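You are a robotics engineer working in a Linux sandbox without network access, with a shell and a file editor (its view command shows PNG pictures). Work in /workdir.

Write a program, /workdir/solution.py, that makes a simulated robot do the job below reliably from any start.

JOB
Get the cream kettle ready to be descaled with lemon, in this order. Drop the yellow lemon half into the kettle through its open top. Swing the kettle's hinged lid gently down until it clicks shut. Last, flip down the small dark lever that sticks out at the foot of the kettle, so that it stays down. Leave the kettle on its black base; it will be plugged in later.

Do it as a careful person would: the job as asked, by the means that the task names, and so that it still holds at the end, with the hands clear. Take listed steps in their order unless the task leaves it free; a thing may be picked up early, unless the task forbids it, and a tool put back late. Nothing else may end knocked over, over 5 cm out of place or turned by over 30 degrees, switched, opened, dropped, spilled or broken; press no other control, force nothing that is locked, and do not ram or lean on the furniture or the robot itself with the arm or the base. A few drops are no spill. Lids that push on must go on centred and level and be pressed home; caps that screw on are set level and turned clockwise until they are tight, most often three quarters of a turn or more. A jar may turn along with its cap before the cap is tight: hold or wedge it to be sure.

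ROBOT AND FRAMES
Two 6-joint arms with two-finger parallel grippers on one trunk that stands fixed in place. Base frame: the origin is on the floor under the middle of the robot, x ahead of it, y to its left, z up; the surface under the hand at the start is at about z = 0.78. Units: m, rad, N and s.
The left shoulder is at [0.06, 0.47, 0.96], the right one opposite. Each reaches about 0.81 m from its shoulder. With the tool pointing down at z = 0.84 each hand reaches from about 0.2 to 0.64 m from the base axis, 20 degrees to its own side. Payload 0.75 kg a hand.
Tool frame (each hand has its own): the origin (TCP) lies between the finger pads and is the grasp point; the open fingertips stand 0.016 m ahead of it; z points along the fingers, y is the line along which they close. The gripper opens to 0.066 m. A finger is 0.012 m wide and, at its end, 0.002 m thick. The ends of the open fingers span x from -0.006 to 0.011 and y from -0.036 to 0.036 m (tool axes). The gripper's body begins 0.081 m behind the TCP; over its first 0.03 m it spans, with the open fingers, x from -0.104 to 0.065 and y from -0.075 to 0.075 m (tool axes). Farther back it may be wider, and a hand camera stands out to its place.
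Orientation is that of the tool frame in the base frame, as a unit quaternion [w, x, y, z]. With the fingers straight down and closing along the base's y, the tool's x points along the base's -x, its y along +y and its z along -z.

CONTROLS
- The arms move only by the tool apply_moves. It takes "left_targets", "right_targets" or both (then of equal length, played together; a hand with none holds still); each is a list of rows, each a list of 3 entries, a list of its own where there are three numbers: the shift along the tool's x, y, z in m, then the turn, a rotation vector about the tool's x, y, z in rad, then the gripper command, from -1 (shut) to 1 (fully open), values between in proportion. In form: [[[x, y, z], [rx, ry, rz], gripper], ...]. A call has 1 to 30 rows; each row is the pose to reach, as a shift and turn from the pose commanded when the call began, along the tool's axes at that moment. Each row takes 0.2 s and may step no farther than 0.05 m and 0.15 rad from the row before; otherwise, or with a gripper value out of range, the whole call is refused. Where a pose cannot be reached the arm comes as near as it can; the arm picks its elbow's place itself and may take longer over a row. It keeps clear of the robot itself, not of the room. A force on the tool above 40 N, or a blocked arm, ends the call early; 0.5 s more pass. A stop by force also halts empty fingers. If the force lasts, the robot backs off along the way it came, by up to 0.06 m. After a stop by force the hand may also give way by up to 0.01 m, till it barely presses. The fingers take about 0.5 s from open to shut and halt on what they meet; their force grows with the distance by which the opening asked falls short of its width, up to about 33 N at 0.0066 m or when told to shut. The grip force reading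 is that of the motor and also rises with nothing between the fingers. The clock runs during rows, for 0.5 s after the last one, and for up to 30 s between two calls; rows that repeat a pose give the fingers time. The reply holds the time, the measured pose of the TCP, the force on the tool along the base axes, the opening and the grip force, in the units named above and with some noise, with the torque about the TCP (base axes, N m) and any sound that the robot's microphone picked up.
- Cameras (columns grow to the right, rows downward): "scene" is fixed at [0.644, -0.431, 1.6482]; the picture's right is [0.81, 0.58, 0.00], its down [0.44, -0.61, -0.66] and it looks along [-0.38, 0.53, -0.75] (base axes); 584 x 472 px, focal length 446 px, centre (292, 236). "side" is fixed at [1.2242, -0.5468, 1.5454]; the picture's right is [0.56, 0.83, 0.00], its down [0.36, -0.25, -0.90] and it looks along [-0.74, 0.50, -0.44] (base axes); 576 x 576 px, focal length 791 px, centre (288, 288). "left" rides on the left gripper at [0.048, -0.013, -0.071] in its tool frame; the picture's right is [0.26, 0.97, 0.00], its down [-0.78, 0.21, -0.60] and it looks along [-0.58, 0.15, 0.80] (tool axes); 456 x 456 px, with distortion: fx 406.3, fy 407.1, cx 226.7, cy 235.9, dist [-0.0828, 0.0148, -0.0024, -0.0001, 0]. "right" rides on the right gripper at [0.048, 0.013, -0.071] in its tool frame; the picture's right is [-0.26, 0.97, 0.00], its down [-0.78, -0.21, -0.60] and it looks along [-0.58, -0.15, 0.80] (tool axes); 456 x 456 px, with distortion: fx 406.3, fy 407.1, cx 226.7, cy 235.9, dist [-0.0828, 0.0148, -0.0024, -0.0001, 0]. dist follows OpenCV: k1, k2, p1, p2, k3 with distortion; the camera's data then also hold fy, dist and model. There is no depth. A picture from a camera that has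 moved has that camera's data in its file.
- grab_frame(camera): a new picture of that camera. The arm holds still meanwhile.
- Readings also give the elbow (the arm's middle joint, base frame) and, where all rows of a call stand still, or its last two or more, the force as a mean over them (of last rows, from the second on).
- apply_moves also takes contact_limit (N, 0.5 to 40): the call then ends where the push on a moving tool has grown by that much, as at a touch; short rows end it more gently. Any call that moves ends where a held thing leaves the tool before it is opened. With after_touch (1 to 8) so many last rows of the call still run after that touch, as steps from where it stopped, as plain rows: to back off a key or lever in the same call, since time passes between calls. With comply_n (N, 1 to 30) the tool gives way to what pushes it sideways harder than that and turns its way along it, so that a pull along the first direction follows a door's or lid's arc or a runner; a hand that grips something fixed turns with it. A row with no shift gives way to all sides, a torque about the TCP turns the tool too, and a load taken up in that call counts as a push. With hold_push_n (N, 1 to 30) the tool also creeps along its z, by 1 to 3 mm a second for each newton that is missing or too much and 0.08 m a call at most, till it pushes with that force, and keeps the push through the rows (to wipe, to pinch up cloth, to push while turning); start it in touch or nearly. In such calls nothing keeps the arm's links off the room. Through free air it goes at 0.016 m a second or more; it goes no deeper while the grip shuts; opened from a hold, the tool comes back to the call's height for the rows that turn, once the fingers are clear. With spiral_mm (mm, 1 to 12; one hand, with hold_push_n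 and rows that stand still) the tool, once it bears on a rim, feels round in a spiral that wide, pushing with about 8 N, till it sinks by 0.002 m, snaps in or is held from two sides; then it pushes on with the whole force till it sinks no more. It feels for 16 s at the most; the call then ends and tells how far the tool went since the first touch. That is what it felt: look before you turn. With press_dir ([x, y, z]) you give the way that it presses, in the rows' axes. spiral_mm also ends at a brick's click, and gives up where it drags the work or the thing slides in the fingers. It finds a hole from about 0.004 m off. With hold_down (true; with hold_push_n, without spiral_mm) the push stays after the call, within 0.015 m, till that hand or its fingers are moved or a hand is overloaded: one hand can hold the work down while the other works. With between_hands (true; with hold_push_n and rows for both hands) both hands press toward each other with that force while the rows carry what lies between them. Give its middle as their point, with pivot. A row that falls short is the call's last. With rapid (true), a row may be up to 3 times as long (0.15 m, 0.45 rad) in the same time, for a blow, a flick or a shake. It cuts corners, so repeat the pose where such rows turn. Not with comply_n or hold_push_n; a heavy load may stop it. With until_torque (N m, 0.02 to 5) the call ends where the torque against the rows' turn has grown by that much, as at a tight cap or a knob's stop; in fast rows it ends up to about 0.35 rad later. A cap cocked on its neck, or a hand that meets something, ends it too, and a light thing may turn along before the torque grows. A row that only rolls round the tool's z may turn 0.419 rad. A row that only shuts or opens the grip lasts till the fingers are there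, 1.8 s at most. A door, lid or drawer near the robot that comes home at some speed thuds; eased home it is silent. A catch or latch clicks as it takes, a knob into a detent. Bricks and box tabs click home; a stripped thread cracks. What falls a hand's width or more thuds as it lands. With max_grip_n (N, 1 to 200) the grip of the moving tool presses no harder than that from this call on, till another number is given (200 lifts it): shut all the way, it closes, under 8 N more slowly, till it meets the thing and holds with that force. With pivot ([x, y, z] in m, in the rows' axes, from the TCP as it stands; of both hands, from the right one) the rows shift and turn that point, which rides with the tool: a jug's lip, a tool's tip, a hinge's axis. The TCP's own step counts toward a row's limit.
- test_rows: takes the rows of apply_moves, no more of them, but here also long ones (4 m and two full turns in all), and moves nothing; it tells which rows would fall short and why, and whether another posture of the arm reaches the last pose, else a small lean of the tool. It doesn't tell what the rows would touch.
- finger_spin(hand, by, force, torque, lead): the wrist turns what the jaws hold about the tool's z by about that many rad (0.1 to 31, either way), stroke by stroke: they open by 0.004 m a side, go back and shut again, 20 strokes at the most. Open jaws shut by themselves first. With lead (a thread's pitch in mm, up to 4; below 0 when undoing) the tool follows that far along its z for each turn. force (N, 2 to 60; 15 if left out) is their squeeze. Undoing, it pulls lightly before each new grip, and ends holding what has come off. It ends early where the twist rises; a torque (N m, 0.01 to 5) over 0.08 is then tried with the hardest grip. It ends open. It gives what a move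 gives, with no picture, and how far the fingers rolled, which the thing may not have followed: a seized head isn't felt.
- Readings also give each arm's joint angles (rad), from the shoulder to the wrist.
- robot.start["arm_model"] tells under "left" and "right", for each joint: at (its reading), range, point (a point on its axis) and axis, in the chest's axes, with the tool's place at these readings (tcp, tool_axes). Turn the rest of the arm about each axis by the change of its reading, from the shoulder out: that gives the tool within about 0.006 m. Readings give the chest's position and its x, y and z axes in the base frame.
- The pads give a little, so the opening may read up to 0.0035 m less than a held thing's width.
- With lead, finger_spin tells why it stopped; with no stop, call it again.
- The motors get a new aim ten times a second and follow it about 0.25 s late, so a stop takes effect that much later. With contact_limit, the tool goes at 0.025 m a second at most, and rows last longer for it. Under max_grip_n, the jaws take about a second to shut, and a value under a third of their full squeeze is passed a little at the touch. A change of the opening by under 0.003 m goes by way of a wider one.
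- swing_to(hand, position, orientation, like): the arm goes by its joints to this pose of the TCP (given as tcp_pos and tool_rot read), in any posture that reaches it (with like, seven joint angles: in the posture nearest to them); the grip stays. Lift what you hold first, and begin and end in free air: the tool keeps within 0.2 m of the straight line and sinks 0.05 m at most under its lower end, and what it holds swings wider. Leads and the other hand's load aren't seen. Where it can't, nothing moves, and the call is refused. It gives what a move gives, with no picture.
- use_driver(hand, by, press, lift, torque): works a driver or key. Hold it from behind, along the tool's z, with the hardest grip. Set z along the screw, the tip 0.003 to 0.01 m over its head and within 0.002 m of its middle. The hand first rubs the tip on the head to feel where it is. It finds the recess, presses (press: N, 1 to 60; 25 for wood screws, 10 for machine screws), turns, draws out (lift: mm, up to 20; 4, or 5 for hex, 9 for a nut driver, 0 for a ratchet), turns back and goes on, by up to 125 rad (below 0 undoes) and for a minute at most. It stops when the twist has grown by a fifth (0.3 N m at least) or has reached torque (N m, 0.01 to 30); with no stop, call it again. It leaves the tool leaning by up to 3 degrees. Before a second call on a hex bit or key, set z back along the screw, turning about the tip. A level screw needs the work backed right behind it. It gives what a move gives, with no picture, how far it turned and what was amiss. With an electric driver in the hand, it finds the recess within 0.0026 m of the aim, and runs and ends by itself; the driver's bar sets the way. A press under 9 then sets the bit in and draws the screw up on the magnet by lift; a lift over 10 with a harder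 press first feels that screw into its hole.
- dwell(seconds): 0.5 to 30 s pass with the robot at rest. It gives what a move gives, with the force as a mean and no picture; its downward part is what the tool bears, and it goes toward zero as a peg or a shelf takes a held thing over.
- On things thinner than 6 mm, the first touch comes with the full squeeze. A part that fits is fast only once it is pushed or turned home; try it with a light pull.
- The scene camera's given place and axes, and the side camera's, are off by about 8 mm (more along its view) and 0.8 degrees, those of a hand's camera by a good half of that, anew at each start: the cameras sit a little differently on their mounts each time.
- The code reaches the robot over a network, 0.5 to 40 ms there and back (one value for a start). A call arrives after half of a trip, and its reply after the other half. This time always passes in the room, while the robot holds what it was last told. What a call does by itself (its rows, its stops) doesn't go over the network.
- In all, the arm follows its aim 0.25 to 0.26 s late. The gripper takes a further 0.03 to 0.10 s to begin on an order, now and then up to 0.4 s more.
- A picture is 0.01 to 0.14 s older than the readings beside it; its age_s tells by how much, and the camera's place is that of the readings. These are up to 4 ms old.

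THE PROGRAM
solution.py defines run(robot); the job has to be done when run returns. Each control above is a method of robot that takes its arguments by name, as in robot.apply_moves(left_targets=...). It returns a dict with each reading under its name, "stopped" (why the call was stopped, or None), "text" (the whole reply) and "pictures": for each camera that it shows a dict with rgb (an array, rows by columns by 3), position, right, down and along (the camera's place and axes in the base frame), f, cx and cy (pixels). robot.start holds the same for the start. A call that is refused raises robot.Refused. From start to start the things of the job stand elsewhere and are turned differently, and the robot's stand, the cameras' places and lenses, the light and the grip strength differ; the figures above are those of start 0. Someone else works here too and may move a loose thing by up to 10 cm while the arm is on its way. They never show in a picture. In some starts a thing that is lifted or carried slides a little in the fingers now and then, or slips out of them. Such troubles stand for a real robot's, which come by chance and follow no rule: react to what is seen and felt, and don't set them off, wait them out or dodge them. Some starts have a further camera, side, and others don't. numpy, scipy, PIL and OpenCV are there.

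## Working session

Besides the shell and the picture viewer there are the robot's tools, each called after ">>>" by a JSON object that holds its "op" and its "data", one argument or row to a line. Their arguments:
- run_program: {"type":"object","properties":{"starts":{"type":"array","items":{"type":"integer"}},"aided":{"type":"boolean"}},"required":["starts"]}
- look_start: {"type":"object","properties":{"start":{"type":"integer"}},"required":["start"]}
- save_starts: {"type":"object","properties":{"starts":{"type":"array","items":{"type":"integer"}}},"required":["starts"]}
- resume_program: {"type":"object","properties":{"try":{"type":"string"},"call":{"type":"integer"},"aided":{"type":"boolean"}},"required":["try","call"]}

Start 0 reads:
time: 0.0
left_tcp_pos: [0.3008, 0.4703, 1.1979]
left_tool_rot: [-0.003, 0.001, 1.0, 0.0]
left_ft_force: [-0.3, -0.2, 0.0]
left_wrist_torque: [0.0, -0.03, 0.01]
left_grip_width: 0.0659
left_grip_force: 0.0
left_joint angles: [-0.002, -0.283, 0.0, 1.395, 0.0, 2.037, -0.003]
left_elbow: [0.0338, 0.4696, 1.2672]
right_tcp_pos: [0.2876, -0.2072, 1.2027]
right_tool_rot: [-0.004, -0.001, 1.0, -0.003]
right_ft_force: [0.7, 0.3, -0.2]
right_wrist_torque: [-0.08, 0.02, 0.0]
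right_grip_width: 0.066
right_grip_force: 0.0
right_joint angles: [0.857, 0.103, 0.0, 0.944, 0.003, 2.105, 0.855]
right_elbow: [0.1169, -0.3979, 1.2539]
chest position: [0.0002, -0.0003, 0.96]
chest axes: [[1.0, -0.0002, 0.0], [0.0002, 1.0, 0.0], [0.0, 0.0, 1.0]]
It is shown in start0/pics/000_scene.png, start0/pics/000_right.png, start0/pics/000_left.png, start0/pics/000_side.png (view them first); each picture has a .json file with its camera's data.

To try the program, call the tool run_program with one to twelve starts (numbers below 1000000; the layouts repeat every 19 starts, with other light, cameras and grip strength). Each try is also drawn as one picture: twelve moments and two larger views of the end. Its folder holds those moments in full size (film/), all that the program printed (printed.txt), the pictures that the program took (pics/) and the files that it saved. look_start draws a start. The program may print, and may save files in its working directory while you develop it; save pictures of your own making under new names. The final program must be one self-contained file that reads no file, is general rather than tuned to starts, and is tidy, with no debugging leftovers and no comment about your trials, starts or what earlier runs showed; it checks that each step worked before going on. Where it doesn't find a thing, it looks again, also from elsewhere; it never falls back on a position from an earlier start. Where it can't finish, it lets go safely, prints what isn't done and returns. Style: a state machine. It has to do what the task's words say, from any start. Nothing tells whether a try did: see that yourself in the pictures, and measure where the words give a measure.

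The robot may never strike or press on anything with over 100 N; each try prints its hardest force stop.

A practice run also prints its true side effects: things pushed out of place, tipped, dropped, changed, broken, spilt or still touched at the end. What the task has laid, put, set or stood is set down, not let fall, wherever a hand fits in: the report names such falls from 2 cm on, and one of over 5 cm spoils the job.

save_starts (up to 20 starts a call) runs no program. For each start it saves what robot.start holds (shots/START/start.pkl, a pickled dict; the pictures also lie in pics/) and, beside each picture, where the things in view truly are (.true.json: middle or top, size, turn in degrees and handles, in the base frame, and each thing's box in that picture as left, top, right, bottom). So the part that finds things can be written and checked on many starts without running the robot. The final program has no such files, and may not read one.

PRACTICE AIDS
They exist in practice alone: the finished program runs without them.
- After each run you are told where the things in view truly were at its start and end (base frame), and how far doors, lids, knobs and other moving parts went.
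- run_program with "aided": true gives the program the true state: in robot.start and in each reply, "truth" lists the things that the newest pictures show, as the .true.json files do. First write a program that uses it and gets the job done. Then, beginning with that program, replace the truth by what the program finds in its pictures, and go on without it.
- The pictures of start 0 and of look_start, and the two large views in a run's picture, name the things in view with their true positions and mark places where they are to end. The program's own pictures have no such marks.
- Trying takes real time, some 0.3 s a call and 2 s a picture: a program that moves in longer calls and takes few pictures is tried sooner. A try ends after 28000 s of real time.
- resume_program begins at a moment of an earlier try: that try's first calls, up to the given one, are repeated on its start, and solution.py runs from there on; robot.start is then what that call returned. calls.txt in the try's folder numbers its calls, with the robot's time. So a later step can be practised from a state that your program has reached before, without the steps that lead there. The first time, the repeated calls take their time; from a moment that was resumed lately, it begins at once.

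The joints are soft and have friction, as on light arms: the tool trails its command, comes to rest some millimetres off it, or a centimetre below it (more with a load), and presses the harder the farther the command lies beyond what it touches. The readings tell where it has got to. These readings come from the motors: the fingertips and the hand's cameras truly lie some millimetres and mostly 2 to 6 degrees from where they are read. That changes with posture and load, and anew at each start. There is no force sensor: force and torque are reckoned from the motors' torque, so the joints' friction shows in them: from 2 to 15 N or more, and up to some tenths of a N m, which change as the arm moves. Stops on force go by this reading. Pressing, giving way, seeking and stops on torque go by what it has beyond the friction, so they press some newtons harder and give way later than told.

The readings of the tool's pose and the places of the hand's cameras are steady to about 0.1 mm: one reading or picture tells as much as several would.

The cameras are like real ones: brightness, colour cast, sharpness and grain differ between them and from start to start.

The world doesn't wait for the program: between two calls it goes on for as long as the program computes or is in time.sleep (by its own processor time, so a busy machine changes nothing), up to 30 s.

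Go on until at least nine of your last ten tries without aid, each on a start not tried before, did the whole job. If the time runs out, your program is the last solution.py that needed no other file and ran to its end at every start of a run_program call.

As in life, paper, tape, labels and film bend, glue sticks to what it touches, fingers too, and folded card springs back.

```bash
cd /workdir; ls -laR . | head -50; cat start0/pics/*.json; nproc; free -g; python3 -V; python3 -c "import cv2, scipy, numpy; print(cv2.__version__, scipy.__version__, numpy.__version__)"; pip list 2>/dev/null
```

```text
.:
total 16
drwxr-xr-x  4 agent agent 4096 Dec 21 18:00 .
drwxr-xr-x 22 root  root  4096 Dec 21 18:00 ..
drwxr-xr-x  2 agent agent 4096 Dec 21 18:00 pics
drwxr-xr-x  3 agent agent 4096 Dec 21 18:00 start0

./pics:
total 8
drwxr-xr-x 2 agent agent 4096 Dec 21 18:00 .
drwxr-xr-x 4 agent agent 4096 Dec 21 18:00 ..

./start0:
total 12
drwxr-xr-x 3 agent agent 4096 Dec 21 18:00 .
drwxr-xr-x 4 agent agent 4096 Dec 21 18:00 ..
drwxr-xr-x 2 agent agent 4096 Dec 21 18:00 pics

./start0/pics:
total 1328
drwxr-xr-x 2 agent agent   4096 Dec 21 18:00 .
drwxr-xr-x 3 agent agent   4096 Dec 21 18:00 ..
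-rw-r--r-- 1 agent agent    277 Jan  1  1970 000_left.json
-rw-r--r-- 1 agent agent 265489 Jan  1  1970 000_left.png
-rw-r--r-- 1 agent agent    280 Jan  1  1970 000_right.json
-rw-r--r-- 1 agent agent 286889 Jan  1  1970 000_right.png
-rw-r--r-- 1 agent agent    195 Jan  1  1970 000_scene.json
-rw-r--r-- 1 agent agent 363774 Jan  1  1970 000_scene.png
-rw-r--r-- 1 agent agent    197 Jan  1  1970 000_side.json
-rw-r--r-- 1 agent agent 413336 Jan  1  1970 000_side.png
{"position": [0.2546, 0.4574, 1.2705], "right": [-0.2547, 0.967, 0.0011], "down": [0.7799, 0.2048, 0.5914], "along": [0.5717, 0.1515, -0.8064], "f": 406.3, "cx": 226.7, "cy": 235.9, "fy": 407.1, "dist": [-0.0828, 0.0148, -0.0024, -0.0001, 0], "model": "radial", "age_s": 0.025}{"position": [0.2411, -0.1949, 1.2738], "right": [0.2547, 0.967, -0.0082], "down": [0.7801, -0.2005, 0.5926], "along": [0.5713, -0.1574, -0.8055], "f": 406.3, "cx": 226.7, "cy": 235.9, "fy": 407.1, "dist": [-0.0828, 0.0148, -0.0024, -0.0001, 0], "model": "radial", "age_s": 0.038}{"position": [0.644, -0.431, 1.6482], "right": [0.8142, 0.5805, 0.0], "down": [0.4378, -0.614, -0.6567], "along": [-0.3813, 0.5348, -0.7541], "f": 446.1, "cx": 292.0, "cy": 236.0, "age_s": 0.029}{"position": [1.2242, -0.5468, 1.5454], "right": [0.5612, 0.8277, 0.0], "down": [0.3632, -0.2462, -0.8986], "along": [-0.7438, 0.5043, -0.4388], "f": 791.3, "cx": 288.0, "cy": 288.0, "age_s": 0.04}2
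               total        used        free      shared  buff/cache   available
Mem:               3           0           3           0           0           3
Swap:              0           0           0
Python 3.13.15
4.12.0 1.16.1 2.3.5
```

View /workdir/start0/pics/000_scene.png

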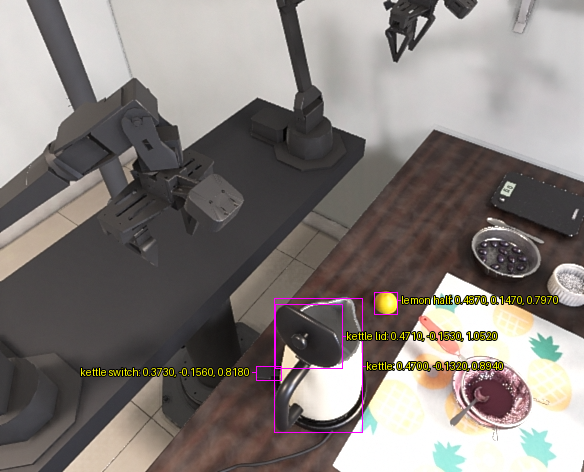

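View /workdir/start0/pics/000_side.png

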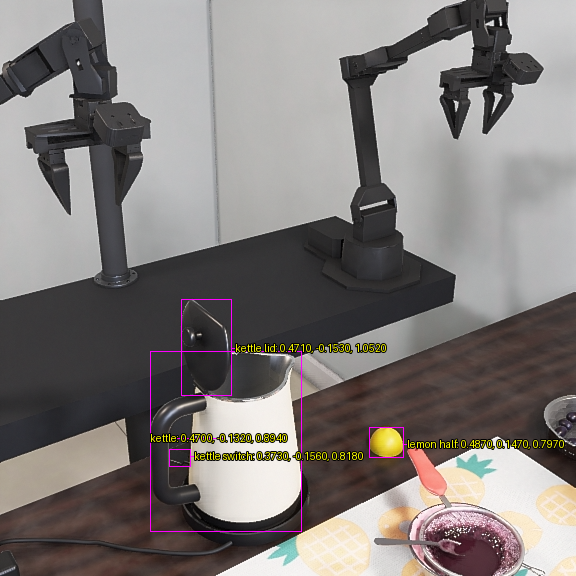

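View /workdir/start0/pics/000_right.png

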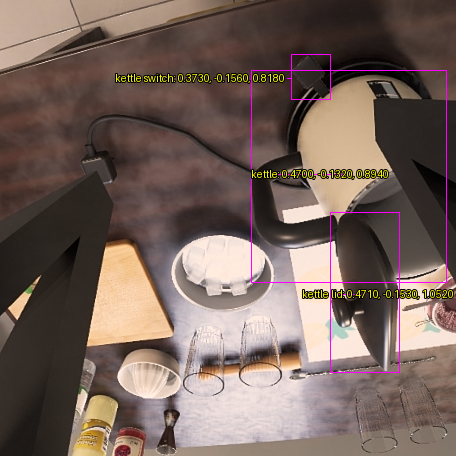

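View /workdir/start0/pics/000_left.png

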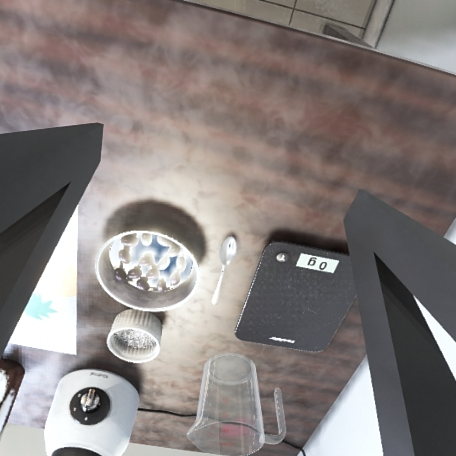

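>>> {"op": "save_starts", "data": {
  "starts": [0,1,2,3,4,5,6,7,8,9,10,11,12,13,14,15,16,17,18]
}}

```text
shots/0: start.pkl, pics/000_scene.true.json, pics/000_right.true.json, pics/000_left.true.json, pics/000_side.true.json
shots/1: start.pkl, pics/000_scene.true.json, pics/000_right.true.json, pics/000_left.true.json, pics/000_side.true.json
shots/2: start.pkl, pics/000_scene.true.json, pics/000_right.true.json, pics/000_left.true.json, pics/000_side.true.json
shots/3: start.pkl, pics/000_scene.true.json, pics/000_right.true.json, pics/000_left.true.json, pics/000_side.true.json
shots/4: start.pkl, pics/000_scene.true.json, pics/000_right.true.json, pics/000_left.true.json, pics/000_side.true.json
shots/5: start.pkl, pics/000_scene.true.json, pics/000_right.true.json, pics/000_left.true.json, pics/000_side.true.json
shots/6: start.pkl, pics/000_scene.true.json, pics/000_right.true.json, pics/000_left.true.json, pics/000_side.true.json
shots/7: start.pkl, pics/000_scene.true.json, pics/000_right.true.json, pics/000_left.true.json, pics/000_side.true.json
shots/8: start.pkl, pics/000_scene.true.json, pics/000_right.true.json, pics/000_left.true.json, pics/000_side.true.json
shots/9: start.pkl, pics/000_scene.true.json, pics/000_right.true.json, pics/000_left.true.json, pics/000_side.true.json
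shots/10: start.pkl, pics/000_scene.true.json, pics/000_right.true.json, pics/000_left.true.json, pics/000_side.true.json
shots/11: start.pkl, pics/000_scene.true.json, pics/000_right.true.json, pics/000_left.true.json, pics/000_side.true.json
shots/12: start.pkl, pics/000_scene.true.json, pics/000_right.true.json, pics/000_left.true.json, pics/000_side.true.json
shots/13: start.pkl, pics/000_scene.true.json, pics/000_right.true.json, pics/000_left.true.json, pics/000_side.true.json
shots/14: start.pkl, pics/000_scene.true.json, pics/000_right.true.json, pics/000_left.true.json, pics/000_side.true.json
shots/15: start.pkl, pics/000_scene.true.json, pics/000_right.true.json, pics/000_left.true.json, pics/000_side.true.json
shots/16: start.pkl, pics/000_scene.true.json, pics/000_right.true.json, pics/000_left.true.json, pics/000_side.true.json
shots/17: start.pkl, pics/000_scene.true.json, pics/000_right.true.json, pics/000_left.true.json, pics/000_side.true.json
shots/18: start.pkl, pics/000_scene.true.json, pics/000_right.true.json, pics/000_left.true.json, pics/000_side.true.json
```

```bash
cd /workdir; ls shots/0 shots/0/pics; for f in shots/0/pics/*.true.json; do echo $f; cat $f; echo; done; python3 -c "
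import pickle
d=pickle.load(open('shots/0/start.pkl','rb'))
for k,v in d.items():
    if k=='pictures':
        for c,p in v.items(): print(c,{a:(b if a!='rgb' else b.shape) for a,b in p.items()})
    else: print(k,':',v)
"; ls shots/*/pics/*side.png
```

```text
shots/0:
pics
start.pkl

shots/0/pics:
000_left.json
000_left.png
000_left.true.json
000_right.json
000_right.png
000_right.true.json
000_scene.json
000_scene.png
000_scene.true.json
000_side.json
000_side.png
000_side.true.json
shots/0/pics/000_left.true.json
{"time_s": 0.0, "things": [{"name": "lemon half", "centre": [0.487, 0.147, 0.797], "size": [0.052, 0.049, 0.033], "yaw": 91.0, "tilt": 0, "foot_top_z": [0.78, 0.813]}, {"name": "kettle", "centre": [0.47, -0.132, 0.894], "size": [0.219, 0.156, 0.196], "yaw": -90.0, "tilt": 0, "foot_top_z": [0.796, 0.992], "handles": [[0.47, -0.225, 0.909]]}, {"name": "kettle lid", "centre": [0.471, -0.153, 1.052], "handles": [[0.47, -0.174, 1.072]], "moves": "turns", "axis": [1.0, 0.0, 0.0], "pivot": [0.47, -0.162, 0.995], "now": 81.8, "shut_open": [0.0, 82.0]}, {"name": "kettle switch", "centre": [0.373, -0.156, 0.818], "handles": [[0.369, -0.158, 0.822]], "moves": "turns", "axis": [0.5, -0.87, 0.0], "pivot": [0.407, -0.136, 0.818], "now": 0.0, "shut_open": [0.0, 14.0]}]}
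shots/0/pics/000_right.true.json
{"time_s": 0.0, "things": [{"name": "lemon half", "centre": [0.487, 0.147, 0.797], "size": [0.052, 0.049, 0.033], "yaw": 91.0, "tilt": 0, "foot_top_z": [0.78, 0.813]}, {"name": "kettle", "centre": [0.47, -0.132, 0.894], "size": [0.219, 0.156, 0.196], "yaw": -90.0, "tilt": 0, "foot_top_z": [0.796, 0.992], "handles": [[0.47, -0.225, 0.909]], "box": [251, 70, 446, 282]}, {"name": "kettle lid", "centre": [0.471, -0.153, 1.052], "handles": [[0.47, -0.174, 1.072]], "moves": "turns", "axis": [1.0, 0.0, 0.0], "pivot": [0.47, -0.162, 0.995], "now": 81.8, "shut_open": [0.0, 82.0], "box": [330, 212, 399, 372]}, {"name": "kettle switch", "centre": [0.373, -0.156, 0.818], "handles": [[0.369, -0.158, 0.822]], "moves": "turns", "axis": [0.5, -0.87, 0.0], "pivot": [0.407, -0.136, 0.818], "now": 0.0, "shut_open": [0.0, 14.0], "box": [291, 54, 330, 99]}]}
shots/0/pics/000_scene.true.json
{"time_s": 0.0, "things": [{"name": "lemon half", "centre": [0.487, 0.147, 0.797], "size": [0.052, 0.049, 0.033], "yaw": 91.0, "tilt": 0, "foot_top_z": [0.78, 0.813], "box": [374, 292, 397, 314]}, {"name": "kettle", "centre": [0.47, -0.132, 0.894], "size": [0.219, 0.156, 0.196], "yaw": -90.0, "tilt": 0, "foot_top_z": [0.796, 0.992], "handles": [[0.47, -0.225, 0.909]], "box": [274, 298, 362, 432]}, {"name": "kettle lid", "centre": [0.471, -0.153, 1.052], "handles": [[0.47, -0.174, 1.072]], "moves": "turns", "axis": [1.0, 0.0, 0.0], "pivot": [0.47, -0.162, 0.995], "now": 81.8, "shut_open": [0.0, 82.0], "box": [275, 304, 342, 368]}, {"name": "kettle switch", "centre": [0.373, -0.156, 0.818], "handles": [[0.369, -0.158, 0.822]], "moves": "turns", "axis": [0.5, -0.87, 0.0], "pivot": [0.407, -0.136, 0.818], "now": 0.0, "shut_open": [0.0, 14.0], "box": [256, 366, 281, 380]}]}
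shots/0/pics/000_side.true.json
{"time_s": 0.0, "things": [{"name": "lemon half", "centre": [0.487, 0.147, 0.797], "size": [0.052, 0.049, 0.033], "yaw": 91.0, "tilt": 0, "foot_top_z": [0.78, 0.813], "box": [369, 427, 403, 457]}, {"name": "kettle", "centre": [0.47, -0.132, 0.894], "size": [0.219, 0.156, 0.196], "yaw": -90.0, "tilt": 0, "foot_top_z": [0.796, 0.992], "handles": [[0.47, -0.225, 0.909]], "box": [150, 351, 301, 531]}, {"name": "kettle lid", "centre": [0.471, -0.153, 1.052], "handles": [[0.47, -0.174, 1.072]], "moves": "turns", "axis": [1.0, 0.0, 0.0], "pivot": [0.47, -0.162, 0.995], "now": 81.8, "shut_open": [0.0, 82.0], "box": [181, 299, 231, 395]}, {"name": "kettle switch", "centre": [0.373, -0.156, 0.818], "handles": [[0.369, -0.158, 0.822]], "moves": "turns", "axis": [0.5, -0.87, 0.0], "pivot": [0.407, -0.136, 0.818], "now": 0.0, "shut_open": [0.0, 14.0], "box": [169, 449, 190, 466]}]}
stopped : None
text : time: 0.0
left_tcp_pos: [0.3008, 0.4703, 1.1979]
left_tool_rot: [-0.003, 0.001, 1.0, 0.0]
left_ft_force: [-0.3, -0.2, 0.0]
left_wrist_torque: [0.0, -0.03, 0.01]
left_grip_width: 0.0659
left_grip_force: 0.0
left_joint angles: [-0.002, -0.283, 0.0, 1.395, 0.0, 2.037, -0.003]
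left_elbow: [0.0338, 0.4696, 1.2672]
right_tcp_pos: [0.2876, -0.2072, 1.2027]
right_tool_rot: [-0.004, -0.001, 1.0, -0.003]
right_ft_force: [0.7, 0.3, -0.2]
right_wrist_torque: [-0.08, 0.02, 0.0]
right_grip_width: 0.066
right_grip_force: 0.0
right_joint angles: [0.857, 0.103, 0.0, 0.944, 0.003, 2.105, 0.855]
right_elbow: [0.1169, -0.3979, 1.2539]
chest position: [0.0002, -0.0003, 0.96]
chest axes: [[1.0, -0.0002, 0.0], [0.0002, 1.0, 0.0], [0.0, 0.0, 1.0]]
time : 0.0
left_tcp_pos : [0.3008, 0.4703, 1.1979]
left_tool_rot : [-0.003, 0.001, 1.0, 0.0]
left_ft_force : [-0.3, -0.2, 0.0]
left_wrist_torque : [0.0, -0.03, 0.01]
left_grip_width : 0.0659
left_grip_force : 0.0
left_joint angles : [-0.002, -0.283, 0.0, 1.395, 0.0, 2.037, -0.003]
left_elbow : [0.0338, 0.4696, 1.2672]
right_tcp_pos : [0.2876, -0.2072, 1.2027]
right_tool_rot : [-0.004, -0.001, 1.0, -0.003]
right_ft_force : [0.7, 0.3, -0.2]
right_wrist_torque : [-0.08, 0.02, 0.0]
right_grip_width : 0.066
right_grip_force : 0.0
right_joint angles : [0.857, 0.103, 0.0, 0.944, 0.003, 2.105, 0.855]
right_elbow : [0.1169, -0.3979, 1.2539]
chest position : [0.0002, -0.0003, 0.96]
chest axes : [[1.0, -0.0002, 0.0], [0.0002, 1.0, 0.0], [0.0, 0.0, 1.0]]
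scene {'position': array([ 0.644 , -0.431 ,  1.6482]), 'right': array([0.8142, 0.5805, 0.    ]), 'down': array([ 0.4378, -0.614 , -0.6567]), 'along': array([-0.3813,  0.5348, -0.7541]), 'f': 446.1, 'cx': 292.0, 'cy': 236.0, 'age_s': 0.029, 'rgb': (472, 584, 3)}
right {'position': array([ 0.2411, -0.1949,  1.2738]), 'right': array([ 0.2547,  0.967 , -0.0082]), 'down': array([ 0.7801, -0.2005,  0.5926]), 'along': array([ 0.5713, -0.1574, -0.8055]), 'f': 406.3, 'cx': 226.7, 'cy': 235.9, 'fy': 407.1, 'dist': array([-0.0828,  0.0148, -0.0024, -0.0001,  0.    ]), 'model': 'radial', 'age_s': 0.038, 'rgb': (456, 456, 3)}
left {'position': array([0.2546, 0.4574, 1.2705]), 'right': array([-0.2547,  0.967 ,  0.0011]), 'down': array([0.7799, 0.2048, 0.5914]), 'along': array([ 0.5717,  0.1515, -0.8064]), 'f': 406.3, 'cx': 226.7, 'cy': 235.9, 'fy': 407.1, 'dist': array([-0.0828,  0.0148, -0.0024, -0.0001,  0.    ]), 'model': 'radial', 'age_s': 0.025, 'rgb': (456, 456, 3)}
side {'position': array([ 1.2242, -0.5468,  1.5454]), 'right': array([0.5612, 0.8277, 0.    ]), 'down': array([ 0.3632, -0.2462, -0.8986]), 'along': array([-0.7438,  0.5043, -0.4388]), 'f': 791.3, 'cx': 288.0, 'cy': 288.0, 'age_s': 0.04, 'rgb': (576, 576, 3)}
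arm_model : {'left': {'at': [-0.00192, -0.28274, 0.0, 1.39434, -0.00017, 2.03767, -0.00349], 'range': [[-3.05433, 3.05433], [-1.81514, 1.22173], [0.0, 0.0], [0.03491, 3.10669], [-3.05433, 3.05433], [-1.8326, 2.19911], [-3.05433, 3.05433]], 'point': [[0.06, 0.47, -0.048], [0.06, 0.47, 0.0], [0.06, 0.47, 0.0], [0.0335, 0.4699, 0.3047], [0.2128, 0.4703, 0.3934], [0.3024, 0.4705, 0.4377], [0.3016, 0.4705, 0.3329]], 'axis': [[0.0, 0.0, -1.0], [-0.0019, 1.0, 0.0], [0.0, 0.0, 0.0], [-0.0019, 1.0, 0.0], [-0.8964, -0.0017, -0.4432], [-0.002, 1.0, 0.0002], [0.0076, -0.0001, 1.0]], 'slides': [False, False, False, False, False, False, False], 'tcp': [0.301, 0.4705, 0.2379], 'tool_axes': [[-1.0, 0.0008, 0.0069], [0.0008, 1.0, 0.0001], [-0.0069, 0.0001, -1.0]]}, 'right': {'at': [0.85661, 0.10263, 0.0, 0.94387, 0.00262, 2.10487, 0.85539], 'range': [[-3.05433, 3.05433], [-1.81514, 1.22173], [0.0, 0.0], [0.03491, 3.10669], [-3.05433, 3.05433], [-1.8326, 2.19911], [-3.05433, 3.05433]], 'point': [[0.06, -0.47, -0.0481], [0.06, -0.47, 0.0], [0.06, -0.47, 0.0], [0.1189, -0.402, 0.2923], [0.2324, -0.2712, 0.3924], [0.2891, -0.2058, 0.4425], [0.2882, -0.2064, 0.3377]], 'axis': [[0.0, 0.0, 1.0], [-0.7556, 0.655, 0.0], [0.0, 0.0, 0.0], [-0.7556, 0.655, 0.0], [0.5671, 0.6541, 0.5005], [-0.7565, 0.654, 0.0023], [-0.0082, -0.0059, -0.9999]], 'slides': [False, False, False, False, False, False, False], 'tcp': [0.2875, -0.2069, 0.2427], 'tool_axes': [[-1.0, -0.0018, 0.0074], [-0.0018, 1.0, -0.0059], [-0.0074, -0.0059, -1.0]]}}
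shots/0/pics/000_side.png
shots/1/pics/000_side.png
shots/10/pics/000_side.png
shots/11/pics/000_side.png
shots/12/pics/000_side.png
shots/13/pics/000_side.png
shots/14/pics/000_side.png
shots/15/pics/000_side.png
shots/16/pics/000_side.png
shots/17/pics/000_side.png
shots/18/pics/000_side.png
shots/2/pics/000_side.png
shots/3/pics/000_side.png
shots/4/pics/000_side.png
shots/5/pics/000_side.png
shots/6/pics/000_side.png
shots/7/pics/000_side.png
shots/8/pics/000_side.png
shots/9/pics/000_side.png
```

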